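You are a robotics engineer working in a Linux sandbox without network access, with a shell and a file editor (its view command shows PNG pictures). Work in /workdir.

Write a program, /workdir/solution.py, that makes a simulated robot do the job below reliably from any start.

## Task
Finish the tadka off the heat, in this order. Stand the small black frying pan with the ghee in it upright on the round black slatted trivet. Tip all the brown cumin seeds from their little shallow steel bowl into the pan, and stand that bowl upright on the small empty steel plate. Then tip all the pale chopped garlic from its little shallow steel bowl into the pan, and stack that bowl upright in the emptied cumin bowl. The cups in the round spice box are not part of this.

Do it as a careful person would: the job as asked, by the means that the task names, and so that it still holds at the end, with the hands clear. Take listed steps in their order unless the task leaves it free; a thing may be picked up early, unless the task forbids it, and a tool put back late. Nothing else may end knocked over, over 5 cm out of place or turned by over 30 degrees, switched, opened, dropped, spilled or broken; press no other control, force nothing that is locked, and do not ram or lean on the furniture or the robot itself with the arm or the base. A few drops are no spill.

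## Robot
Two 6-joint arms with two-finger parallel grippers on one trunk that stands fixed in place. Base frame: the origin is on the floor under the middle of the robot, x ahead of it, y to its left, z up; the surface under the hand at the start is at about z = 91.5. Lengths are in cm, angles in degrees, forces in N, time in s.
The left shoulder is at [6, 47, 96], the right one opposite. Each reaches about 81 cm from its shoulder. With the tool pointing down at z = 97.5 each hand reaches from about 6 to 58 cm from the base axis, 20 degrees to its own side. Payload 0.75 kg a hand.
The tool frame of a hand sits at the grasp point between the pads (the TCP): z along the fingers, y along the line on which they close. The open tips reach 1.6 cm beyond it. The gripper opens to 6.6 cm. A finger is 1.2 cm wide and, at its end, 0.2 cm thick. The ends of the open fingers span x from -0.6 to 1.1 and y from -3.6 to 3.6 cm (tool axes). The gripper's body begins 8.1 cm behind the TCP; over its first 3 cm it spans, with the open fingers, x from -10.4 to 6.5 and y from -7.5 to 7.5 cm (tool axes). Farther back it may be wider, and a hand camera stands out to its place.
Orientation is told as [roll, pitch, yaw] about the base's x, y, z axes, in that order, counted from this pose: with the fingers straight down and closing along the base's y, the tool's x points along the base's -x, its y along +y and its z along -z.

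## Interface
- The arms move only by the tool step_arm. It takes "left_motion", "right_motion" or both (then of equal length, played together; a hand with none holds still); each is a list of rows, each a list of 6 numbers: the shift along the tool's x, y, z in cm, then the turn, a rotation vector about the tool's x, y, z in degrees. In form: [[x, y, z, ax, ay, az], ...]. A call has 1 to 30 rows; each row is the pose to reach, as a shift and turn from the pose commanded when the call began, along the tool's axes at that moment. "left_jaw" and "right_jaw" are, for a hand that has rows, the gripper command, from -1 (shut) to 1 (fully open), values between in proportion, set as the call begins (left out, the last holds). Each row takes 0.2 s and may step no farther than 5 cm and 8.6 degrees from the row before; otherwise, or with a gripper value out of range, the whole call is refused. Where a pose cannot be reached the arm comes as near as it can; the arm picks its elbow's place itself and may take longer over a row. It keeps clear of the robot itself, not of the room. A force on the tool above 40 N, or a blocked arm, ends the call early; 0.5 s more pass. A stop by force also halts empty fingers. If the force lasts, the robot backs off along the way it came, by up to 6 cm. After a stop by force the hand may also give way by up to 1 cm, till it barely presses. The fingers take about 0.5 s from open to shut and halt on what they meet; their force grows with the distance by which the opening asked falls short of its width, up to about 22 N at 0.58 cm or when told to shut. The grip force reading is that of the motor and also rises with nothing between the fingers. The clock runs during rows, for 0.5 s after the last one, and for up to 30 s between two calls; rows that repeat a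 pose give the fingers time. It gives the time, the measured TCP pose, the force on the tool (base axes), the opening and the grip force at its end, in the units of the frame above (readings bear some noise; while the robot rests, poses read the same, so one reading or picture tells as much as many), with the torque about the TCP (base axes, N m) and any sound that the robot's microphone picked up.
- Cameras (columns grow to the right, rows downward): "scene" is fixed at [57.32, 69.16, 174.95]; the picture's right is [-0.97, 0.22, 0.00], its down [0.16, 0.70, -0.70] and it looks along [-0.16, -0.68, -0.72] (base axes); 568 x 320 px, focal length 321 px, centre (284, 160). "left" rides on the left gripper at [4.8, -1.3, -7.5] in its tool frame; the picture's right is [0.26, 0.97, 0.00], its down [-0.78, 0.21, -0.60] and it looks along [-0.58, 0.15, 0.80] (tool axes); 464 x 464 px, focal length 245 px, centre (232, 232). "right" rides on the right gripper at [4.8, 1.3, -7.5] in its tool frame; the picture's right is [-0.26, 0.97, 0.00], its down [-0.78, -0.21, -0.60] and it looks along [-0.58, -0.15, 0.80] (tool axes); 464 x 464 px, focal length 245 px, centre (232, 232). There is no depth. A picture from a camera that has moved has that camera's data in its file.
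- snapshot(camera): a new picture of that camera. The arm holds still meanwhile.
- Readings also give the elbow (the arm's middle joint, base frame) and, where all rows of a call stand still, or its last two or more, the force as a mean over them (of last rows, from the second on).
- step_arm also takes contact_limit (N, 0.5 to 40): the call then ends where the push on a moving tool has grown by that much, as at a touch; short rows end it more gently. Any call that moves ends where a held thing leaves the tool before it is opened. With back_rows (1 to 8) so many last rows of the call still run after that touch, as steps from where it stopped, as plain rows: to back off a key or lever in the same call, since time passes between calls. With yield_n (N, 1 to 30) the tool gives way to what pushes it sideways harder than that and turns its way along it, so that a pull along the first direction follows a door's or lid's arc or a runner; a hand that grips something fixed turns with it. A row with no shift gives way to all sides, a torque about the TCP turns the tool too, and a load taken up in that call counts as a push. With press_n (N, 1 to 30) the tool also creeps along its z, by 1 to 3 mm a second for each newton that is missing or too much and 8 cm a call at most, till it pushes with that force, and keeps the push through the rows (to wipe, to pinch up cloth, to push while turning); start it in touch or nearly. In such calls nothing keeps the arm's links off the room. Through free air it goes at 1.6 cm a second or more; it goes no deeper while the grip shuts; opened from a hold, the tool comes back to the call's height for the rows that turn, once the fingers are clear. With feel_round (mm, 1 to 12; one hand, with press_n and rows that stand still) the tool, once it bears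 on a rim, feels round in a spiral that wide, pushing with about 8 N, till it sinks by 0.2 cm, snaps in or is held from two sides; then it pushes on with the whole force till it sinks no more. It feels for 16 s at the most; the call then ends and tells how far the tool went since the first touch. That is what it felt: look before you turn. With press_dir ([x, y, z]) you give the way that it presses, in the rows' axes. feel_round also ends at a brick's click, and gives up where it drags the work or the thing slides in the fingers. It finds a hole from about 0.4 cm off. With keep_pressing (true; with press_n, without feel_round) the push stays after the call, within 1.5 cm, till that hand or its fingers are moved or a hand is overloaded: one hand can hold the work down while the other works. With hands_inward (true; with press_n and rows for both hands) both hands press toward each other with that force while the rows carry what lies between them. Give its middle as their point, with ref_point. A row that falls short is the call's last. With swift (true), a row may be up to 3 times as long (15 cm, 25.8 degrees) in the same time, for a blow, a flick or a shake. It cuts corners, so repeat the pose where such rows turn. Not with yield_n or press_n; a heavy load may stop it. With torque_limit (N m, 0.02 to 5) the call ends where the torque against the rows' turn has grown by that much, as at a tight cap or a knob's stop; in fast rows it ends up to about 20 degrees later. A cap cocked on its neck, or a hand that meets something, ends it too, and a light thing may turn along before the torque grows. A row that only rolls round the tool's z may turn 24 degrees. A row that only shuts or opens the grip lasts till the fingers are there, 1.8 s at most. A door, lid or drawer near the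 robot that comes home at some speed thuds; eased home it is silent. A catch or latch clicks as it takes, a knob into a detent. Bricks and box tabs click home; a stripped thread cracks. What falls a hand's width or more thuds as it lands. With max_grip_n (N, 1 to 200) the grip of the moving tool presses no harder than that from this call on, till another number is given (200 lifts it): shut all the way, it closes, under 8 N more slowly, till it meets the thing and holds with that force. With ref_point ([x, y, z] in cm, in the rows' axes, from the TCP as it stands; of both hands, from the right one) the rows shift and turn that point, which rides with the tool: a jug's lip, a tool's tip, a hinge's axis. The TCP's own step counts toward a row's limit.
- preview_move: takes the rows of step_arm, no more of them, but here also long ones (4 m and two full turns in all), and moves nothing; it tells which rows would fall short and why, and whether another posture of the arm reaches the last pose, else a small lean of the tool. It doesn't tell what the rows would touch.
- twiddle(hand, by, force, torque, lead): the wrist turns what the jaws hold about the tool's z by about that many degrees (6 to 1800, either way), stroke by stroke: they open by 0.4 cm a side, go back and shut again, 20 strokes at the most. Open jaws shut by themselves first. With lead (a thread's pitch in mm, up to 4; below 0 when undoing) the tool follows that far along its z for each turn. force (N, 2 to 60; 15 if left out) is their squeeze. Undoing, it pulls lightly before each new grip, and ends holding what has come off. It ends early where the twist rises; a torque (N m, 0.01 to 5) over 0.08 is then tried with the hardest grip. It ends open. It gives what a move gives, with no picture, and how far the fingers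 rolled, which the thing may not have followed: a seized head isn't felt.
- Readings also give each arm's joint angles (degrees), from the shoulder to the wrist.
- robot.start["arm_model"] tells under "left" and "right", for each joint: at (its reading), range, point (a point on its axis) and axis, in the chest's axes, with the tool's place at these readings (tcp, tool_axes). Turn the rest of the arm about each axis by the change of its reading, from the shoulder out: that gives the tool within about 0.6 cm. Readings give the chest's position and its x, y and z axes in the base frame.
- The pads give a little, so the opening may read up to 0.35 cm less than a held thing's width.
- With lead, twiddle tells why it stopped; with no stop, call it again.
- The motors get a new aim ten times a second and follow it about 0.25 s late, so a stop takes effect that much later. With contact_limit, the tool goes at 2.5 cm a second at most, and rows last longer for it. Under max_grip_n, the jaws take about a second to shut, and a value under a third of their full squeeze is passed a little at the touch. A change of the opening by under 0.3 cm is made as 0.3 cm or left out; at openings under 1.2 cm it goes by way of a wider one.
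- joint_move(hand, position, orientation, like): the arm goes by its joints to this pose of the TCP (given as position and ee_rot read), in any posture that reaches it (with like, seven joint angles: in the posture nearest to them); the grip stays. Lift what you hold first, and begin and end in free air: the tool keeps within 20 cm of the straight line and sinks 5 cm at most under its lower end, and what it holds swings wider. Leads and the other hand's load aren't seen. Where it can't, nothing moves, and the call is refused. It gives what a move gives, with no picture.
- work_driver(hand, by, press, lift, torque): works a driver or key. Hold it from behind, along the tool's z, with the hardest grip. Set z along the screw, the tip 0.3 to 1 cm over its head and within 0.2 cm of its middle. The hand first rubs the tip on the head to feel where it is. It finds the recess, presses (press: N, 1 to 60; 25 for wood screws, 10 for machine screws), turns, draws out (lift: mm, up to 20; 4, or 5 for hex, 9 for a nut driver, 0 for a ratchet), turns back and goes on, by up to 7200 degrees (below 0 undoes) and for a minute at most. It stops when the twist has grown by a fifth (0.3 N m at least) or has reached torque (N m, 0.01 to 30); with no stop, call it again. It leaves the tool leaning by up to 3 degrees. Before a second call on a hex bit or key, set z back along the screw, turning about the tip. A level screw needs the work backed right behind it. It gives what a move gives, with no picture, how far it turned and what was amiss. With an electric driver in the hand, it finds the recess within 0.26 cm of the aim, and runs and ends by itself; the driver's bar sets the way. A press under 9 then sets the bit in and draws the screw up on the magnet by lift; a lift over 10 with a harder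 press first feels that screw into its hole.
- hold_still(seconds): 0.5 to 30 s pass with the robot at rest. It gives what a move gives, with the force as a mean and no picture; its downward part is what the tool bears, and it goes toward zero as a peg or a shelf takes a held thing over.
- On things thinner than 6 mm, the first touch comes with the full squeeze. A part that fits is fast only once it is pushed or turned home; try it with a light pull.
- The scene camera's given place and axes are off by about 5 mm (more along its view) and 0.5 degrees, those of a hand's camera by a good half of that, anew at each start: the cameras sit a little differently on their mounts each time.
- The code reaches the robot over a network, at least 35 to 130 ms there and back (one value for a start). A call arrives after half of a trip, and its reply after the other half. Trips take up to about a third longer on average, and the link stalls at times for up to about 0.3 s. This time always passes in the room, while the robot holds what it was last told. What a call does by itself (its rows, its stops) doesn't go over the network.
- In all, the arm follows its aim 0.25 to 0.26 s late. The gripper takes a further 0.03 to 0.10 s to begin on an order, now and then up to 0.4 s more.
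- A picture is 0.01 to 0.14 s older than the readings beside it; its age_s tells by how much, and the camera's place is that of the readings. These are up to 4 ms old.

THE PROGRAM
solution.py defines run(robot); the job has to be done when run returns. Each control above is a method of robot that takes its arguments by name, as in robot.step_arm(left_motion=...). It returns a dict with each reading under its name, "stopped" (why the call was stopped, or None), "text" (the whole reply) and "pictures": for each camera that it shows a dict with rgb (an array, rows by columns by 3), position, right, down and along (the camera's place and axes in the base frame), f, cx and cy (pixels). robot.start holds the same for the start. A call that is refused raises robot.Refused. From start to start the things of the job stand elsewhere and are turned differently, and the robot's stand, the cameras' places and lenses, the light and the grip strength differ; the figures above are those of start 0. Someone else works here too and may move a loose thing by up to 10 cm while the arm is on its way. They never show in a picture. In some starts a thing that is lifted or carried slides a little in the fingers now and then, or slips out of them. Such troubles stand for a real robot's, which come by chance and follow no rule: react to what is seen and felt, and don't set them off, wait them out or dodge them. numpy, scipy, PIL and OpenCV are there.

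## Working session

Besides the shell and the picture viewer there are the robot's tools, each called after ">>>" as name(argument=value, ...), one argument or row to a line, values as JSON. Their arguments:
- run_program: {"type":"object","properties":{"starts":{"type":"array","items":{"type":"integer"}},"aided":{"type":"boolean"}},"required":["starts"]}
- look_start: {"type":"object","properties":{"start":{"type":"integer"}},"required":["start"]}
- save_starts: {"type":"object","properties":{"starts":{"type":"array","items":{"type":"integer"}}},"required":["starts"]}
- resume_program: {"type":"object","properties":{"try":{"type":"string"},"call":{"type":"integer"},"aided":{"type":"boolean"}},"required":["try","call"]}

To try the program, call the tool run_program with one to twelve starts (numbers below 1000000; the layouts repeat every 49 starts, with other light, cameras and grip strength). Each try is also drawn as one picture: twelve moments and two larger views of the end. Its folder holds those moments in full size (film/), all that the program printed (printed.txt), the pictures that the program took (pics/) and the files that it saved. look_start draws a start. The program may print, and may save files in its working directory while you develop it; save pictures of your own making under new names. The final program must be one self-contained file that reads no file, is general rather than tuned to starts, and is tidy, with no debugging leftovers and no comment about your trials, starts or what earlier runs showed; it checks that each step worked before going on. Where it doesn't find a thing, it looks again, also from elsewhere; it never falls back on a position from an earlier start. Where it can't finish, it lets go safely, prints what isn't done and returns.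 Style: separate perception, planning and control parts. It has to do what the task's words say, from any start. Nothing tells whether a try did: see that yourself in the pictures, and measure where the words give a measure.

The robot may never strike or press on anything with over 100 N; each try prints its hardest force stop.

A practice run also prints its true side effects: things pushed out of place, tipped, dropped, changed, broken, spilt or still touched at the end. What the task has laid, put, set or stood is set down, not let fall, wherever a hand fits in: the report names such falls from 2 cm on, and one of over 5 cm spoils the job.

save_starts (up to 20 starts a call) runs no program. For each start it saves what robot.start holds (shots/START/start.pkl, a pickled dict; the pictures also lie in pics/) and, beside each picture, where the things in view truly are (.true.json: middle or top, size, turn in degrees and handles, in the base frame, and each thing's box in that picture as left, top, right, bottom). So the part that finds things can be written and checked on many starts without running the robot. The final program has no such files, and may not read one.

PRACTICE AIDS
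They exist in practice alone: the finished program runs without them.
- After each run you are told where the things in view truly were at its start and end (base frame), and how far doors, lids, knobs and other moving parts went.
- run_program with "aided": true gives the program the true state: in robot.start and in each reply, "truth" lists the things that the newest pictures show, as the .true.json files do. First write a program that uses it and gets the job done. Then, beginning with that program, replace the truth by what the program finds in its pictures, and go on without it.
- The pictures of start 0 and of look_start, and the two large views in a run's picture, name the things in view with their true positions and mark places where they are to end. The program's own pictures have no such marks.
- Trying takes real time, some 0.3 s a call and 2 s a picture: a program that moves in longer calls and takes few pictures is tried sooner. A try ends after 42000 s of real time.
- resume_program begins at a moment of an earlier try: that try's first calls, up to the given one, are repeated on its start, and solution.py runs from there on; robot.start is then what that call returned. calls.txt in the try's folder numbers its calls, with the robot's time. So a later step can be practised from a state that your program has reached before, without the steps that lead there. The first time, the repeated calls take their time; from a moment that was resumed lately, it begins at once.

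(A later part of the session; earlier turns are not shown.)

```bash
cd /workdir; ls; ls runs | tail -30; wc -l dev/src/*
```

```text
dev
pics
runs
shots
solution.py
start0
012_start19
012_start4
013_start19
014_start19
015_start4
016_start1
016_start19
016_start23
016_start26
016_start34
016_start4
017_start1
017_start23
017_start26
017_start34
018_start34
019_start34
020_start34
021_start13
021_start14
021_start20
021_start24
021_start27
021_start29
021_start3
021_start33
021_start36
021_start39
021_start5
021_start8
   15 dev/src/00_head.py
  192 dev/src/10_geometry.py
   57 dev/src/15_things.py
  299 dev/src/20_vision.py
  205 dev/src/30_plan.py
  129 dev/src/40_arm.py
  577 dev/src/50_job.py
 1474 total
```

```bash
cd /workdir; cat dev/src/50_job.py
```

```text
# ----------------------------------------------------------------------------
# Control: the job
# ----------------------------------------------------------------------------

WORKABLE = 0.8  # the least merit of a plan that is chosen freely
UNWORKABLE = -0.5
RIM_OPENING = 2.4
HANDLE_OPENING = 5.0
LOOK_HEIGHTS = 14.0, 9.5, 5.0
THINGS = PAN, TRIVET, PLATE, CUMIN, GARLIC
SUPPORT = {PAN: TRIVET, CUMIN: PLATE, GARLIC: CUMIN}
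BASE = {PAN: TRIVET, CUMIN: PLATE, GARLIC: PLATE}
OFF_CENTRE = {PAN: 2.5, CUMIN: 3.0, GARLIC: 0.8}  # how far from the middle of its support a thing may stand
HELD_GAP = {PAN: (0.9, 2.5), CUMIN: (0.1, 0.9), GARLIC: (0.1, 0.9)}
DEEP_PINCH = 0.38  # the least gap where the fingertips reach the curve of a bowl's wall
MOST_LEAN = 12.0
LAST_TILT = {CUMIN: 122.0, GARLIC: 140.0}


@dataclass
class Load:
    """A thing in a hand."""

    arm: Arm
    kind: Kind
    grip: np.ndarray  # the tool's pose in the thing's frame
    source: np.ndarray  # the pose that it was taken from
    sense: int = 0

    @property
    def pose(self):
        return self.arm.pose @ inv(self.grip)


class Cook:
    def __init__(self, robot):
        self.robot = robot
        self.arms = [Arm(robot, "left"), Arm(robot, "right")]
        self.holds = list(itertools.product(self.arms, (1, -1)))
        self.layout, self.lost = {}, set(THINGS)
        self.emptied, self.placed = set(), set()
        self.load = None
        self.scene_bias, self.scene_places = np.zeros(3), {}

    # Looking

    def appearance(self, kind):
        return EMPTY_BOWL if kind in self.emptied else kind

    def others(self, kind):
        """Where the things stand that this one could be taken for."""
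        gone = (kind, *self.lost, *([self.load.kind] if self.load else []))
        places = [origin(pose) for other, pose in self.layout.items()
                  if other not in gone and abs(other.radius - kind.radius) < 1.0]
        return [place for place in places if kind in self.lost or apart(place, origin(self.layout[kind])) > 3.5]

    def overview(self):
        return View(self.robot.snapshot(camera="scene")["pictures"]["scene"], shift(-self.scene_bias))

    def viewpoints(self):
        """Views of the work area from ever more places, each with the arm that took it, if one did."""
        self.park()
        yield self.overview(), None
        for arm in self.arms:
            arm.travel(arm.kin.home + [60.0 * np.sign(arm.kin.shoulder[1]), 0, 0, 0, 0, 0])
        yield self.overview(), None
        for y, arm in itertools.product((26.0, 0.0), self.arms):
            self.park(but=arm)
            arm.travel(arm.kin.inverse(hover(arm.kin, [33.0, y * np.sign(arm.kin.shoulder[1]), COUNTER + 24.0])))
            yield arm.view(), arm

    def survey(self):
        """Finds the things whose place is not known."""
        views = self.viewpoints()
        while self.lost:
            view, arm = next(views, (None, None))
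            if view is None:
                raise Setback("not found: " + ", ".join(kind.name for kind in self.lost))
            for kind in [kind for kind in THINGS if kind in self.lost]:
                pose = search(view, self.appearance(kind), self.others(kind))
                if pose is None:
                    continue
                self.layout[kind] = stand(at_height(origin(pose), kind.top), yaw_of(pose))
                self.lost.remove(kind)
                if arm:
                    self.look_over(arm, kind)
                else:
                    self.scene_places[kind] = origin(pose) + self.scene_bias
        if HOB not in self.layout:
            self.layout[HOB] = shift(at_height(origin(self.layout[PAN]) - BURNER, HOB.top))
            self.scene_places[HOB] = origin(self.layout[HOB])
        self.placed = set(filter(self.on_support, self.placed))

    def learn_scene_bias(self, kind):
        """Shifts what only the scene camera has seen by its error on a thing that a hand has now seen."""
        if kind in self.scene_places:
            change = (self.scene_places.pop(kind) - origin(self.layout[kind]) - self.scene_bias) * [1, 1, 0]
            if norm(change) < 4.0:
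                change *= 0.4 if self.scene_bias.any() else 0.8
                self.scene_bias = self.scene_bias + change
                for other in self.scene_places:
                    self.layout[other] = shift(-change) @ self.layout[other]

    def measure_grip(self, view):
        load = self.load
        pose = find_in_grip(view, load.kind, load.arm.pose, load.pose)
        if pose is not None:
            load.grip = inv(pose) @ load.arm.pose

    def view_past_load(self):
        """A view from the hand that holds something, which is measured anew and then left out of it."""
        view = self.load.arm.view()
        self.measure_grip(view)
        view.hide_thing(self.load.kind, self.load.pose)
        return view

    def spot(self, view, kind):
        """A thing's pose as a hand's view shows it, at or near its last known place."""
        pose = find(view, self.appearance(kind), self.layout[kind], [[2.5, 2.5, 3.2], [12.0, 12.0, 2.5]],
                    self.others(kind), handle=kind is PAN and not self.load)
        if pose is None:
            self.lost.add(kind)
            raise Setback(f"the {kind.name} is not where it was")
        return pose

    def locate(self, arm, kind, seen):
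        """Notes where a thing is, with what stands on it, and returns how far that is from where it was thought.

        Its height is known, so the height at which it is seen corrects that of the hand.
        """
        change = origin(seen) - origin(self.layout[kind])
        arm.kin.height_error = np.clip(arm.kin.height_error + change[2], -3.5, 3.5)
        change[2] = 0.0
        self.layout[kind] = stand(origin(self.layout[kind]) + change, yaw_of(seen))
        for rider in self.placed:
            if BASE[rider] is kind:
                self.layout[rider] = shift(change) @ self.layout[rider]
        return norm(change)

    def sight(self, arm, view, kind):
        return self.locate(arm, kind, self.spot(view, kind))

    def sight_on_base(self, arm, view, kind):
        """Like `sight`, for a thing on the trivet or the plate, which tells its height better than it does itself."""
        before, seen = origin(self.layout[kind]), self.spot(view, kind)
        view.hide_thing(kind, seen)
        base = self.spot(view, BASE[kind])
        place = view.on_level(origin(seen), before[2] + origin(base)[2] - origin(self.layout[BASE[kind]])[2])
        self.locate(arm, BASE[kind], base)
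        self.layout[kind] = stand(at_height(place, before[2]), yaw_of(seen))
        return apart(place, before)

    def descend(self, arm, kind, tool_pose, heights):
        """Comes down over a thing in stages and returns a sighting of it from each, or None if it is not there."""
        sightings = []
        for height in heights:
            goal = arm.kin.within_reach(rise(height) @ tool_pose())
            angles = arm.kin.inverse(goal)
            if apart(origin(goal), origin(arm.pose)) > 8.0 or np.abs(angles - arm.kin.inverse(arm.pose)).max() > 90.0:
                arm.travel(angles)
            arm.settle(goal, 0.5)
            if self.sight(arm, arm.view(), kind) > 4.0:
                return None
            sightings.append((arm.reading, apply(inv(arm.pose), origin(self.layout[kind]))))
        return sightings

    def inspect(self, arm, kind, tool_pose, heights):
        """Finds a thing from close by, and learns the errors of the hand's pose from the sightings.

        `tool_pose` gives, from the layout as it then is, the pose that the heights count from.
        """
        self.park(but=arm)
        if arm.gap < FULL_GAP - 0.3:
            arm.jaws(FULL_GAP)
        for tolerance in (0.2, 0.25, 0.35, 0.5, 0.5):
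            sightings = self.descend(arm, kind, tool_pose, heights)
            if sightings:
                change, disagreement = hand_error(arm.kin, sightings)
                if disagreement < tolerance and norm(rotation_vector(arm.kin.skew @ change)) < 11.0:
                    break
        else:
            raise Setback(f"the {kind.name} does not stay in one place")
        arm.kin.skew = arm.kin.skew @ change
        self.locate(arm, kind, stand(apply(arm.pose, sightings[-1][1]), yaw_of(self.layout[kind])))
        self.learn_scene_bias(kind)

    def look_over(self, arm, kind):
        self.inspect(arm, kind, lambda: hover(arm.kin, origin(self.layout[kind])), (17.0, 12.0, 7.0))

    def close_in(self, kind, look_pose, sight):
        """Brings the load beside a thing and looks past it, until two looks agree on where the thing is.

        `look_pose` gives the load's pose, from the layout as it then is, for a first and for a later look.
        """
        for looks in range(5):
            self.carry(look_pose(looks == 0))
            if sight(self.load.arm, self.view_past_load(), kind) < 0.9 and looks > 0:
                return self.learn_scene_bias(kind)
        raise Setback(f"the {kind.name} does not stay in one place")

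    def aim_at(self, kind, spreads):
        """Looks at a thing from right over it, where the load may hide too much. Tells whether it is in its place."""
        seen = find(self.view_past_load(), kind, self.layout[kind], spreads)
        return seen is not None and self.locate(self.load.arm, kind, seen) < 2.0

    def confirm_placed(self, arm, kind, tool_pose):
        """Looks whether a thing that has been set down stands where it belongs."""
        arm.jaws(FULL_GAP)
        arm.move(arm.kin.within_reach(tool_pose))
        self.sight_on_base(arm, arm.view(), kind)
        self.check_support(kind)
        self.placed.add(kind)

    def confirm_stacked(self, arm, yaw):
        """Looks whether the garlic bowl rests in the cumin bowl, and how it leans. The plate ties the views."""
        self.placed.add(GARLIC)
        arm.jaws(FULL_GAP)
        views = []
        for pose in plan_stack_views(arm.kin, yaw, self.layout):
            arm.move(pose, 2.5)
            view = arm.view()
            view.position += origin(self.layout[PLATE]) - origin(self.spot(view, PLATE))
            views.append(view)
        seen = find_stacked(views, self.layout[CUMIN])
        if seen is None:
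            self.placed.remove(GARLIC)
            self.lost.add(GARLIC)
            raise Setback("the garlic bowl does not rest in the cumin bowl")
        self.layout[GARLIC] = seen
        self.layout[CUMIN] = shift(at_height(apply(seen, -0.5 * Z), origin(self.layout[CUMIN])[2]))

    def check_support(self, kind):
        if not self.on_support(kind):
            self.placed.discard(kind)
            raise Setback(f"the {kind.name} does not stand on the middle of the {SUPPORT[kind].name}")

    def on_support(self, kind):
        return apart(origin(self.layout[kind]), origin(self.layout[SUPPORT[kind]])) < OFF_CENTRE[kind]

    # Holding and letting go

    def park(self, but=None):
        for arm in self.arms:
            if arm is not but:
                arm.travel(arm.kin.home)

    def check_load(self):
        """Raises if the hand has lost what it held."""
        load = self.load
        least, most = HELD_GAP[load.kind]
        if not least < load.arm.gap < most:
            self.load = None
            self.layout[load.kind] = stand(at_height(origin(load.pose), load.kind.top), yaw_of(load.pose))
            raise Setback(f"the {load.kind.name} is not in the hand")

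    def carry(self, goal):
        """Takes the load to a pose in free air."""
        load = self.load
        if load.kind is PAN:
            path = line(load.pose, goal, 1.5, 3.0) @ load.grip
        else:
            path = plan_carry(load.arm.kin, load.grip, load.pose, goal, self.layout, load.kind)
        load.arm.follow(path)
        self.check_load()
        load.arm.settle(goal @ load.grip, 0.3)

    def set_down(self, pose, support=None):
        """Lowers the load until it bears, lets go and lifts the hand away."""
        load, arm = self.load, self.load.arm
        arm.lower(pose @ load.grip, 0.35 if load.kind is PAN else 0.05 if support is CUMIN else 2.5)
        self.check_load()
        self.layout[load.kind] = stand(at_height(origin(load.pose), origin(pose)[2]), yaw_of(pose))
        arm.jaws(HANDLE_OPENING if load.kind is PAN else RIM_OPENING)
        self.load = None
        arm.lift(5.0, 0.7)

    def recover(self):
        """Puts back whatever is still held, and gets the hands free."""
        if self.load:
            self.check_load()
            self.carry(rise(PAN_LIFT if self.load.kind is PAN else 3.0) @ self.load.source)
            self.set_down(self.load.source)
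        for arm in self.arms:
            if arm.gap < 2.2:
                arm.jaws(arm.gap + 2.0)

    def let_go(self):
        """The last resort where a thing cannot be put back: sets it down on whatever is under it."""
        if self.load:
            place, kind = origin(self.load.pose), self.load.kind
            cylinders = obstacles(self.layout, kind)
            floor = cylinders[apart(cylinders, place) < cylinders[:, 3] + kind.radius, 2].max(initial=COUNTER)
            self.set_down(stand(at_height(place, floor + kind.height), yaw_of(self.load.pose)))

    # The pan

    def room_left(self, yaw):
        """The merit of fetching and tipping the bowls when the handle on the trivet points that way."""
        layout = {**self.layout, PAN: pan_on_trivet(self.layout, yaw)}
        merits = [max(self.pick_merits(bowl, layout).values()) for bowl in (CUMIN, GARLIC)]
        return min(*merits, max(self.pour(hold, GARLIC, layout).merit for hold in self.holds))

    def handle_arm(self):
        return min(self.arms, key=lambda arm: apart(arm.kin.shoulder, apply(self.layout[PAN], handle_point(19.0))))

    def straddle(self, arm, pose):
        """Brings the open jaws down astride the handle."""
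        arm.jaws(HANDLE_OPENING)
        arm.settle(arm.kin.within_reach(rise(4.0) @ pose), 0.4)
        arm.settle(pose, 0.2, 0.7)

    def swing(self, arm, yaw):
        """Turns the standing pan by its handle."""
        path = plan_swing(arm.kin, self.layout[PAN], yaw).poses
        self.straddle(arm, path[0])
        arm.jaws(3.4)
        arm.follow(path)
        arm.jaws(HANDLE_OPENING)
        self.layout[PAN] = arm.pose @ inv(swing_grip())
        arm.lift(6.0)

    def clear_handle(self):
        """Turns the pan on the trivet if its handle then leaves more room."""
        arm, now = self.handle_arm(), yaw_of(self.layout[PAN])

        def merit(yaw):
            return min(self.room_left(yaw), plan_swing(arm.kin, self.layout[PAN], yaw).merit) - abs(yaw - now) / 40

        yaw = max(now + np.arange(-60.0, 61.0, 10.0), key=merit)
        if yaw != now:
            self.inspect(arm, PAN, lambda: plan_swing(arm.kin, self.layout[PAN], yaw).poses[0], LOOK_HEIGHTS)
            self.swing(arm, yaw)

    def take_pan(self, arm, room_left):
        """Grips the handle, after swinging it into reach if need be. Returns its heading on the trivet."""

        def plan():
            start, goal = plan_pan(arm.kin, self.layout, room_left).poses
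            if abs(wrap(yaw_of(start) - yaw_of(self.layout[PAN]))) < 1.0:
                return start @ handle_grip(), None, yaw_of(goal)
            return plan_swing(arm.kin, self.layout[PAN], yaw_of(start)).poses[0], yaw_of(start), yaw_of(goal)

        for _ in range(4):
            self.inspect(arm, PAN, lambda: plan()[0], LOOK_HEIGHTS)
            first, swing_to, yaw = plan()
            if swing_to is None:
                self.straddle(arm, first)
                arm.jaws(0.0)
                self.load = Load(arm, PAN, handle_grip(), self.layout[PAN])
                self.check_load()
                return yaw
            self.swing(arm, swing_to)
        raise Setback("the pan's handle is out of reach")

    def move_pan(self):
        arm, trivet = self.handle_arm(), origin(self.layout[TRIVET])
        if apart(origin(self.layout[PAN]), trivet) > TRIVET.radius + PAN.radius:
            self.look_over(arm, TRIVET)
        yaws = heading(arm.kin.shoulder - trivet) + np.arange(-100.0, 101.0, 10.0)
        yaw = self.take_pan(arm, {yaw: self.room_left(yaw) for yaw in yaws})
        lifted = rise(PAN_LIFT) @ self.layout[PAN]
        self.carry(lifted)
        self.measure_grip(arm.view())
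        self.carry(lifted)
        for aside in (0.0, 4.5, -4.5, 0.0):
            self.carry(rise(PAN_LIFT) @ pan_on_trivet(self.layout, yaw) @ shift(aside * Y))
            if self.aim_at(TRIVET, [[2.0, 2.0, 1.3], [12.0, 12.0, 1.3]]):
                break
        else:
            raise Setback("the trivet does not show under the pan")
        self.set_down(pan_on_trivet(self.layout, yaw))
        self.confirm_placed(arm, PAN, rise(11.0) @ self.layout[PAN] @ handle_grip(6.0))

    # The bowls

    def stance(self, hold, place, bowl, layout=None):
        arm, sense = hold
        return plan_stance(arm.kin, arm.bowl_grip, sense, place, layout or self.layout, bowl)

    def pick_merits(self, bowl, layout):
        return {hold: self.stance(hold, origin(layout[bowl]), bowl, layout).merit for hold in self.holds}

    def pour(self, hold, bowl, layout=None, further=0.0):
        arm, sense = hold
        grip = self.load.grip if self.load else arm.bowl_grip
        return plan_pour(arm.kin, grip, sense, layout or self.layout, bowl, LAST_TILT[bowl] + further)

    def final_stance(self, hold, bowl):
        return self.stance(hold, origin(self.layout[SUPPORT[bowl]]) + RIM_OVER[SUPPORT[bowl]] * Z, bowl)

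    def beside(self, kind, next_pose, far):
        load = self.load
        target = stand(origin(self.layout[kind]), yaw_of(next_pose))
        return plan_look(load.arm.kin, load.grip, target, 7.0 if far else 5.5, self.layout, load.kind).poses

    def pinch(self, arm, shallow):
        """Shuts the fingers on a bowl's wall, and corrects their depth by the gap.

        A deep pinch holds better, but in stacking its outer fingertip would catch on the lower bowl.
        """
        arm.jaws(0.0)
        for _ in range(2 if shallow else 1):
            if (arm.gap < DEEP_PINCH) != shallow:
                arm.jaws(RIM_OPENING)
                arm.settle(rise(0.25 if shallow else -0.3) @ arm.pose, 0.1, 0.2)
                arm.jaws(0.0)

    def take(self, hold, bowl):
        arm, sense = hold

        def stance():
            plan = self.stance(hold, origin(self.layout[bowl]), bowl)
            if plan.merit < UNWORKABLE:
                raise Setback(f"the {bowl.name} is out of the {arm.side} hand's reach")
            return plan.poses

        self.inspect(arm, bowl, lambda: stance() @ shift(-2.5 * X) @ arm.bowl_grip, (14.0, 9.0, 4.2))
        pose = stance()
        arm.jaws(RIM_OPENING)
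        arm.settle(rise(3.5) @ pose @ arm.bowl_grip, 0.2, 1.0)
        arm.settle(pose @ arm.bowl_grip, 0.12, 0.6)
        self.pinch(arm, shallow=bowl is GARLIC and self.final_stance(hold, bowl).merit > 0)
        self.load = Load(arm, bowl, arm.bowl_grip, pose, sense)
        self.check_load()
        arm.lift(2.2, 0.6)
        self.check_load()
        self.measure_grip(arm.view())

    def relay_options(self, bowl, givers, takers, view=None):
        """Ways to pass a bowl from hand to hand by the counter: their worth, the place and the two holds.

        `givers` and `takers` map holds to the merit of what they have to do before and after.
        """
        places, room = relay_places([arm.kin for arm in self.arms], self.layout, bowl)
        worth = np.minimum(room, 3.5) - 0.02 * apart(places, origin(self.layout[TRIVET]))
        if view:
            worth += bare_counter(view, places - bowl.height * Z, bowl.radius + 0.5)
        for index in np.argsort(-worth)[:150]:
            merits = {hold: self.stance(hold, places[index], bowl).merit for hold in {*givers, *takers}}
            giver, taker = (max(group, key=lambda h: min(group[h], merits[h])) for group in (givers, takers))
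            merit = min(givers[giver], merits[giver], merits[taker], takers[taker])
            if merit > 0:
                yield merit + worth[index], places[index], giver, taker

    def plan_relay(self, bowl, givers, takers):
        options = list(self.relay_options(bowl, givers, takers, self.overview()))
        if not options:
            raise Setback(f"no place to pass the {bowl.name} on")
        return max(options, key=lambda option: option[0])[1:]

    def pour_merit(self, hold, bowl):
        """The merit of tipping a bowl in that hold, less the trouble of passing it on afterwards."""
        merit = self.pour(hold, bowl).merit
        finals = {other: self.final_stance(other, bowl).merit for other in self.holds}
        if merit < 0 or finals[hold] >= WORKABLE:
            return merit
        relay = max((option[0] for option in self.relay_options(bowl, {hold: GOOD_ENOUGH}, finals)), default=0.0)
        return merit - 0.4 - 0.3 * max(4.5 - relay, 0.0)

    def fetch(self, bowl, use):
        """Gets a bowl into a hand that can do with it what `use` rates, by way of the counter if need be."""
        if self.load:
            givers = {(self.load.arm, self.load.sense): GOOD_ENOUGH}
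        else:
            if max(self.pick_merits(bowl, self.layout).values()) < UNWORKABLE:
                self.clear_handle()
            self.park()
            givers = self.pick_merits(bowl, self.layout)
        uses = {hold: use(hold) for hold in self.holds}
        hold = max(givers, key=lambda h: min(givers[h], uses[h]))
        if min(givers[hold], uses[hold]) < min(WORKABLE, max(uses.values()), max(givers.values())):
            place, giver, hold = self.plan_relay(bowl, givers, uses)
            if not self.load:
                self.take(giver, bowl)
            pose = self.stance(giver, place, bowl).poses
            self.carry(rise(3.0) @ pose)
            self.measure_grip(giver[0].view())
            self.set_down(pose)
        if not self.load:
            self.take(hold, bowl)
        return self.load.arm, self.load.sense

    def tip(self, bowl):
        hold = self.fetch(bowl, lambda h: self.pour_merit(h, bowl))
        load, arm = self.load, self.load.arm
        self.close_in(PAN, lambda first: self.beside(PAN, self.pour(hold, bowl).poses[0], first), self.sight)
        if not self.on_support(PAN):
            self.sight_on_base(arm, self.view_past_load(), PAN)
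            self.check_support(PAN)
        for further in (0.0, 10.0, 20.0):
            poses = self.pour(hold, bowl, further=further).poses
            self.carry(poses[0])
            arm.follow(through(poses, 2.0, 5.0) @ load.grip)
            arm.wait(1.6)
            self.check_load()
            arm.follow(through(poses[::-1], 2.0, 7.0) @ load.grip)
            self.check_load()
            view = arm.view()
            if not holds_food(view, load.pose):
                self.emptied.add(bowl)
                return self.measure_grip(view)
        raise Setback(f"the {bowl.name} does not come empty")

    def put(self, bowl):
        if bowl is GARLIC and not self.load and apart(origin(self.layout[bowl]), origin(self.layout[CUMIN])) < 4.0:
            return self.find_slipped_in()
        hold = self.fetch(bowl, lambda h: self.final_stance(h, bowl).merit)
        arm, support = hold[0], SUPPORT[bowl]
        self.close_in(support, lambda first: self.beside(support, self.final_stance(hold, bowl).poses, first),
                      self.sight if support is PLATE else self.sight_on_base)
        if support is CUMIN:
            self.check_support(CUMIN)
        self.carry(rise(2.6) @ self.final_stance(hold, bowl).poses)
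        self.aim_at(PLATE, [[1.0, 1.0, 0.6]])
        pose = self.final_stance(hold, bowl).poses
        self.set_down(pose, support)
        if support is PLATE:
            self.confirm_placed(arm, bowl, rise(6.5) @ pose @ shift(-2.5 * X) @ arm.bowl_grip)
        else:
            self.confirm_stacked(arm, yaw_of(pose))

    def find_slipped_in(self):
        """Looks after the garlic bowl where it has left the hand over the cumin bowl: a new grip would lift both."""
        hold = max(self.holds, key=lambda h: self.final_stance(h, GARLIC).merit)
        yaw = yaw_of(self.final_stance(hold, GARLIC).poses)
        hold[0].travel(hold[0].kin.inverse(plan_stack_views(hold[0].kin, yaw, self.layout)[0]))
        self.confirm_stacked(hold[0], yaw)

    def press_level(self):
        arm = max(self.arms, key=lambda a: plan_press(a.kin, self.layout).merit)
        self.inspect(arm, PLATE, lambda: plan_press(arm.kin, self.layout).poses, LOOK_HEIGHTS)
        plan = plan_press(arm.kin, self.layout)
        if plan.merit < UNWORKABLE:
            raise Setback("the high side of the garlic bowl is out of reach")
        arm.jaws(0.0)
        arm.lower(plan.poses, 0.0)
        arm.lift(5.0, 0.7)
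        self.confirm_stacked(arm, heading(plan.poses[:3, 2]))

    # The whole job

    def steps_left(self):
        """The name and action of each step that is not done, and how often it may be tried."""
        level = GARLIC not in self.placed or lean_of(self.layout[GARLIC]) < MOST_LEAN
        steps = [(not self.lost, "find the things", self.survey, 4),
                 (PAN in self.placed, "stand the pan on the trivet", self.move_pan, 5),
                 (CUMIN in self.emptied, "tip the cumin into the pan", lambda: self.tip(CUMIN), 5),
                 (CUMIN in self.placed, "stand the cumin bowl on the plate", lambda: self.put(CUMIN), 5),
                 (GARLIC in self.emptied, "tip the garlic into the pan", lambda: self.tip(GARLIC), 5),
                 (GARLIC in self.placed, "stack the garlic bowl in the cumin bowl", lambda: self.put(GARLIC), 5),
                 (level, "set the stacked bowl level", self.press_level, 2)]
        return [step for done, *step in steps if not done]


def succeeds(action):
    try:
        action()
    except (Setback, ValueError) as setback:
        print("Setback:", setback)
        return False
    return True


def run(robot):
    cook, tries = Cook(robot), Counter()
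    while cook.steps_left():
        name, action, most_tries = cook.steps_left()[0]
        tries[name] += 1
        if tries[name] > most_tries:
            break
        if not succeeds(action):
            if not any(map(succeeds, (cook.recover, cook.recover, cook.let_go))):
                break
    if not cook.load:
        succeeds(cook.park)
    for name, *_ in cook.steps_left():
        print("Not done:", name)
```

```bash
cd /workdir; cat dev/src/00_head.py dev/src/10_geometry.py dev/src/15_things.py dev/src/40_arm.py
```

```text
"""Finish a tadka: pan onto the trivet, cumin and garlic into it, the bowls stacked on the plate.

Lengths are in cm and angles in degrees. Poses are 4 x 4 matrices, singly or in stacks.
"""

import itertools
from collections import Counter
from dataclasses import dataclass

import cv2
import numpy as np
from numpy.linalg import inv, norm
from scipy.ndimage import maximum_filter
from scipy.spatial.transform import Rotation

# ----------------------------------------------------------------------------
# Geometry
# ----------------------------------------------------------------------------

X, Y, Z = np.eye(3)
FINGERS_DOWN = np.diag([-1.0, 1.0, -1.0, 1.0])


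def shift(offset):
    offset = np.asarray(offset, float)
    pose = np.tile(np.eye(4), offset.shape[:-1] + (1, 1))
    pose[..., :3, 3] = offset
    return pose


def turn(axis, angle=1.0):
    vector = np.asarray(angle, float)[..., None] * axis
    pose = shift(np.zeros_like(vector))
    matrices = Rotation.from_rotvec(vector.reshape(-1, 3), degrees=True).as_matrix()
    pose[..., :3, :3] = matrices.reshape(vector.shape + (3,))
    return pose


def rise(height):
    return shift(np.asarray(height, float)[..., None] * Z)


def stand(point, yaw):
    return shift(point) @ turn(Z, yaw)


def origin(pose):
    return pose[..., :3, 3]


def apply(pose, points):
    return np.asarray(points, float) @ np.swapaxes(pose[..., :3, :3], -1, -2) + (
        origin(pose) if np.ndim(points) == 1 else origin(pose)[..., None, :])


def rotation_vector(pose):
    return Rotation.from_matrix(pose[..., :3, :3]).as_rotvec(degrees=True)


def heading(vector):
    vector = np.asarray(vector)
    return np.degrees(np.arctan2(vector[..., 1], vector[..., 0]))


def yaw_of(pose):
    return heading(pose[..., :3, 0])


def lean_of(pose):
    return np.degrees(np.arccos(min(pose[2, 2], 1.0)))


def direction(angle):
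    angle = np.radians(angle)
    return np.stack([np.cos(angle), np.sin(angle), np.zeros_like(angle)], -1)


def wrap(angle):
    return (angle + 180.0) % 360.0 - 180.0


def apart(a, b):
    """Horizontal distance between points."""
    return np.linalg.norm(np.asarray(a)[..., :2] - np.asarray(b)[..., :2], axis=-1)


def at_height(point, height):
    return np.array([point[0], point[1], height])


def line(start, end, step=2.0, swing=5.0):
    """Poses after `start` up to `end`, in steps of at most `step` and `swing`."""
    offset, spin = origin(end) - origin(start), rotation_vector(end @ inv(start))
    count = int(max(np.linalg.norm(offset) / step, np.linalg.norm(spin) / swing)) + 1
    share = np.arange(1, count + 1) / count
    poses = turn(spin, share) @ start
    poses[:, :3, 3] = origin(start) + share[:, None] * offset
    return poses


def through(poses, step=2.0, swing=5.0):
    """Straight lines from the first pose through all the others."""
    return np.concatenate([line(a, b, step, swing) for a, b in zip(poses[:-1], poses[1:])])


def circle(radius, height=0.0, count=48):
    return radius * direction(np.arange(count) * 360.0 / count) + height * Z


def ring(radius, height=0.0, count=48):
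    """A circle as an outline: an array of short strokes."""
    points = circle(radius, height, count)
    along = 0.05 * np.cross(Z, points) / radius
    return np.stack([points - along, points + along], 1)


def strokes(start, end, count):
    points = np.linspace(start, end, count + 1)
    return np.stack([points[:-1], points[1:]], 1)


def mirrored(*outlines):
    half = np.concatenate(outlines)
    return np.concatenate([half, half * [1, -1, 1]])


def grid(centre, half_widths, counts):
    axes = [np.linspace(-w, w, n) if n > 1 else [0.0] for w, n in zip(half_widths, counts)]
    return centre + np.stack(np.meshgrid(*axes, indexing="ij"), -1).reshape(-1, len(axes))


class Kinematics:
    """One arm, from the robot's own model, and how its true tool pose differs from the one read.

    Its angles are the waist's heading, the upper arm's elevation, the elbow's bend,
    and the wrist's roll, pitch and roll.
    """

    STRAIGHT = turn(Y, 90.0)

    def __init__(self, model, chest):
        self.skew, self.height_error = np.eye(4), 0.0
        points = np.array(model["point"]) + chest
        self.shoulder, elbow, wrist = points[1], points[3], points[5]
        tool = shift(np.array(model["tcp"]) + chest)
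        tool[:3, :3] = Rotation.from_matrix(np.array(model["tool_axes"]).T).as_matrix()
        self.upper, self.fore = norm(elbow - self.shoulder), norm(wrist - elbow)
        self.hand, self.span = norm(origin(tool) - wrist), self.upper + self.fore
        self.home = self.inverse(tool)
        forearm, side = (wrist - elbow) / self.fore, np.cross(Z, direction(self.home[0]))
        axes, at, ranges = (np.delete(model[key], 2, 0) for key in ("axis", "at", "range"))
        signs = np.sign((axes * [Z, -side, side, forearm, side, tool[:3, 2]]).sum(1))
        ends = self.home[:, None] + signs[:, None] * (ranges - at[:, None])
        self.low, self.high = ends.min(1), ends.max(1)

    def actual(self, readings):
        return rise(-self.height_error) @ readings @ self.skew

    def as_read(self, poses):
        return rise(self.height_error) @ poses @ self.skew.T

    def forward(self, angles):
        waist, lift, bend, roll, pitch, spin = np.moveaxis(angles, -1, 0)
        elbow = stand(self.shoulder, waist) @ turn(Y, -lift) @ shift(self.upper * X)
        wrist = elbow @ turn(Y, bend) @ shift(self.fore * X)
        tool = wrist @ turn(X, roll) @ turn(Y, pitch) @ turn(X, spin) @ shift(self.hand * X)
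        return self.actual(tool @ self.STRAIGHT)

    def stretch(self, poses):
        """The vector from the shoulder to the wrist."""
        poses = self.as_read(poses)
        return origin(poses) - self.hand * poses[..., :3, 2] - self.shoulder

    def inverse(self, poses):
        """Angles with the elbow up and the wrist pitched forward."""
        stretch = self.stretch(poses)
        length = norm(stretch, axis=-1)
        slope = np.degrees(np.arcsin(stretch[..., 2] / length))

        def corner(a, b):
            cosine = (a * a + length * length - b * b) / (2 * a * length)
            return np.degrees(np.arccos(np.clip(cosine, -1, 1)))

        above, below = corner(self.upper, self.fore), corner(self.fore, self.upper)
        forearm = turn(Z, heading(stretch)) @ turn(Y, below - slope)
        m = np.swapaxes(forearm, -1, -2)[..., :3, :3] @ (self.as_read(poses) @ self.STRAIGHT.T)[..., :3, :3]
        wrist = [np.arctan2(m[..., 1, 0], -m[..., 2, 0]), np.arccos(np.clip(m[..., 0, 0], -1, 1)),
                 np.arctan2(m[..., 0, 1], m[..., 0, 2])]
        return np.stack([heading(stretch), slope + above, above + below, *np.degrees(wrist)], -1)

    def slack(self, paths):
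        """How far each path stays from the arm's limits: about cm, below 0 if it cannot be run."""
        angles = self.inverse(paths)
        limits = np.minimum(angles - self.low, self.high - angles).min(-1) / 4 - 1
        reach = self.span - 0.8 - norm(self.stretch(paths), axis=-1)
        bent = (angles[..., 4] - 10) / 4
        slack = np.minimum(np.minimum(limits, reach), bent).min(-1)
        jump = np.abs(np.diff(angles, axis=-2)).max((-1, -2), initial=0)
        return np.where(jump > 120, np.minimum(slack, -5.0), slack)

    def within_reach(self, pose, spare=1.0):
        """The pose, drawn level toward the shoulder as far as the arm needs."""
        stretch = self.stretch(pose)
        excess = norm(stretch[:2]) - np.sqrt((self.span - spare) ** 2 - stretch[2] ** 2)
        return shift(-max(excess, 0.0) * direction(heading(stretch))) @ pose


# ----------------------------------------------------------------------------
# The things of the job, and the gripper
# ----------------------------------------------------------------------------

COUNTER = 91.5
CLUTTER = COUNTER + 3.2  # the top of low things that are not tracked, such as the hob's knobs
WORK_AREA = np.array([48.0, 0.0]), np.array([34.0, 58.0])  # middle and half widths


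@dataclass(frozen=True, eq=False)
class Kind:
    """A round thing. Its pose lies in the middle of its rim, with x along its handle if it has one."""

    name: str
    radius: float
    height: float
    outline: np.ndarray
    shade: tuple  # range of its inside's log brightness, against what lies round it
    warmth: tuple  # range of its inside's log of red over blue, likewise
    support: float = COUNTER

    @property
    def top(self):
        return self.support + self.height


def handle_point(radius):
    """The point of the pan's handle that far from the pan's middle."""
    return np.array([radius, 0.0, np.interp(radius, [8.0, 19.0], [0.0, 1.5])])


HANDLE = mirrored(strokes([7.6, 1.0, -0.07], [10.0, 1.1, 0.23], 5), strokes([12.5, 0.87, 0.7], [17.5, 0.86, 1.27], 9))

PAN = Kind("pan", 6.28, 3.3, ring(6.28), (-0.7, 1.2), (0.4, 1.4), COUNTER + 1.6)
TRIVET = Kind("trivet", 9.0, 1.8, np.concatenate([ring(9.0), ring(8.27, 0, 16)]), (-1.6, -0.35), (-0.12, 0.12))
PLATE = Kind("plate", 7.1, 1.5, np.concatenate([ring(7.14), ring(6.42, -0.9, 32)]), (-0.65, 0.55), (-0.15, 0.18))
CUMIN = Kind("cumin bowl", 3.06, 2.2, ring(3.0), (-1.6, -0.55), (0.2, 0.9))
GARLIC = Kind("garlic bowl", 3.06, 2.2, ring(3.06), (-0.55, 0.0), (0.07, 0.3))
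EMPTY_BOWL = Kind("empty bowl", 3.06, 2.2, np.concatenate([ring(3.06), ring(2.44, -1.45, 24)]),
                  (-0.7, 0.5), (-0.15, 0.2))
HOB = Kind("hob", 0.0, 1.3, None, (), ())  # its pose lies at its front right corner
BURNER = np.array([14.5, 17.5, 0.0])  # where the pan's burner sits on the hob
STRIP = 26.5  # the depth of the counter before the hob
RIM_OVER = {PLATE: 1.1, CUMIN: 1.7}  # by how much a bowl's rim stands over the rim of what it rests in

FULL_GAP = 6.6
FINGERTIP = np.array([0.33, 0.0, 1.6])  # in the tool frame, as are the next three
FINGER_PARTS = np.array([
    [(-0.2, 0, 1.65), (0.9, 0, 1.65), (0.9, 0.25, 1.65), (-1.7, 0, -6), (2.7, 0, -6), (2.6, 2.7, -5.6)],
    [(1.7, 0, -2.2), (1.7, 3, -2.2), (2.2, 3.6, -6), (-1.5, 3.6, -5), (-1.5, 0, -5), (2.2, 0, -6)]])
FINGER_EDGES = np.concatenate([strokes([0.9, 0.2, 1.4], [1.64, 1.28, -1.8], 14),
                               strokes([-0.16, 0, 1.4], [-0.73, 0, -1.8], 14),
                               strokes([0.55, 0, 1.57], [0.0, 0, 1.57], 3)])
HAND_BALLS = np.array([[0, -6, -9, 2.3], [0, -3, -9, 2.3], [0, 3, -9, 2.3], [0, 6, -9, 2.3], [5.3, 0, -8, 2.2],
                       [-8.7, 0, -12.2, 2.8], [0, 0, -16, 3.5], [0, 0, -20, 3.5], [0.4, 0, -4.5, 2.4]])


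# ----------------------------------------------------------------------------
# Control: one arm
# ----------------------------------------------------------------------------

JOINT_LAG = np.array([0.15, 0.97, 0.45, 0.25, 0.22, 0.2])  # by how much friction holds each joint back
MOST_ROWS = 30
LONGEST_ROW = 4.8, 8.3


class Setback(Exception):
    """Something did not work out; the step can be tried again."""


class Arm:
    """Follows tool paths, leading the joints by their friction and allowing for their sag."""

    def __init__(self, robot, side):
        self.robot, self.side = robot, side
        self.kin = Kinematics(robot.start["arm_model"][side], np.array(robot.start["chest position"]))
        self.read(robot.start)
        self.aim, self.lead = self.reading, np.zeros(6)
        self.mount = mount_error(robot.start["pictures"][side], self.reading, self.gap)
        self.bowl_grip = rim_grip(1 if side == "right" else -1)

    @property
    def pose(self):
        return self.kin.actual(self.reading)

    def read(self, reply):
        turned = Rotation.from_euler("xyz", reply[self.side + "_ee_rot"], degrees=True).as_rotvec(degrees=True)
        self.reading = shift(reply[self.side + "_position"]) @ turn(turned) @ FINGERS_DOWN
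        self.gap = reply[self.side + "_finger_gap"]

    def view(self):
        view = View(self.robot.snapshot(camera=self.side)["pictures"][self.side],
                    self.pose @ self.mount @ inv(self.reading))
        view.hide_fingers(self.pose, self.gap)
        return view

    def commands(self, path):
        """The poses to command so that the tool follows the path, and the joints' lead at its end."""
        kin, aim = self.kin, self.kin.actual(self.aim)
        before = kin.inverse(self.pose)
        waist, led = before[0], kin.forward(before + self.lead)
        sag, twist = origin(aim) - origin(led), rotation_vector(aim @ inv(led))
        lead, poses = self.lead, [self.aim]
        for angles in kin.inverse(path):
            lead = np.clip(lead + 8 * JOINT_LAG * (angles - before), -JOINT_LAG, JOINT_LAG)
            before, led, swung = angles, kin.forward(angles + lead), turn(Z, angles[0] - waist)
            pose = turn(apply(swung, twist)) @ led
            pose[:3, 3] = origin(led) + apply(swung, sag)
            poses.append(kin.as_read(kin.within_reach(pose, 0.1)))
        return through(poses, *LONGEST_ROW), lead

    def send(self, poses, **options):
        """One call of step_arm. Returns why it stopped early, or None."""
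        local = inv(self.aim) @ poses
        rows = np.hstack([origin(local), rotation_vector(local)]).round(4).tolist()
        try:
            reply = self.robot.step_arm(**{self.side + "_motion": rows}, **options)
        except self.robot.Refused as refusal:
            raise Setback(f"a move of the {self.side} arm was refused: {refusal}") from refusal
        self.read(reply)
        self.aim = self.reading if reply["stopped"] else poses[-1]
        return reply["stopped"]

    def follow(self, path):
        """Runs a path. Near full stretch friction reads as a large force, so a stop there is not final at once."""
        (poses, lead), stops = self.commands(path), 0
        while len(poses):
            part = np.array_split(poses, (len(poses) - 1) // MOST_ROWS + 1)[0]
            stopped = self.send(part)
            if not stopped:
                poses = poses[len(part):]
            elif stops < 3 and "force" in stopped and self.kin.span - norm(self.kin.stretch(self.pose)) < 6.0:
                reached = np.argmin(norm(origin(part) - origin(self.reading), axis=1))
                poses, stops = through([self.aim, *poses[reached:]], *LONGEST_ROW), stops + 1
            else:
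                self.lead = np.zeros(6)
                raise Setback(f"the {self.side} arm was stopped: {stopped}")
        self.lead = lead

    def move(self, goal, step=1.5):
        self.follow(line(self.pose, goal, step))

    def settle(self, goal, tolerance=0.2, step=1.5):
        """Moves to the goal, and corrects until the readings agree with it."""
        for _ in range(3):
            if norm(origin(goal) - origin(self.pose)) > tolerance or norm(rotation_vector(inv(goal) @ self.pose)) > 2:
                self.move(goal, step)

    def lower(self, goal, beyond):
        """Goes down to the goal, and up to `beyond` under it, until something holds the tool back. Then eases off."""
        self.settle(rise(2.2) @ goal, 0.15, 0.6)
        self.move(rise(1.0) @ goal, 0.4)
        self.lead, stalled = np.zeros(6), 0.0
        for _ in range(10):
            height = origin(self.pose)[2] - origin(goal)[2]
            step = min(height + beyond, 0.5)
            if step < 0.1 or stalled > (0.7 if height < 0.5 else 1.2):
                break
            if self.nudge(-step):
                return
            sunk = origin(goal)[2] + height - origin(self.pose)[2]
            stalled = step - sunk + (stalled if sunk < 0.4 * step else 0.0)
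        self.nudge(np.clip(0.6 + stalled, 0.6, 1.6))

    def nudge(self, height):
        """Changes the height of the command alone. Returns why the arm stopped early, or None."""
        return self.send(rise([height / 2, height]) @ self.aim)

    def lift(self, height, step=1.0):
        self.move(self.kin.within_reach(rise(height) @ self.pose), step)

    def travel(self, angles):
        """Takes the empty hand there, first up out of whatever it is among."""
        if np.abs(angles - self.kin.inverse(self.pose)).max() > 3.0:
            if origin(self.pose)[2] < COUNTER + 9.0:
                self.lift(COUNTER + 10.0 - origin(self.pose)[2])
            self.follow(plan_route(self.kin, self.pose, angles))

    def wait(self, seconds, **options):
        return self.send(np.array([self.aim] * round(seconds / 0.2)), **options)

    def jaws(self, gap):
        for _ in range(3):
            if not self.wait(0.6, **{self.side + "_jaw": 2 * gap / FULL_GAP - 1}):
                break
```

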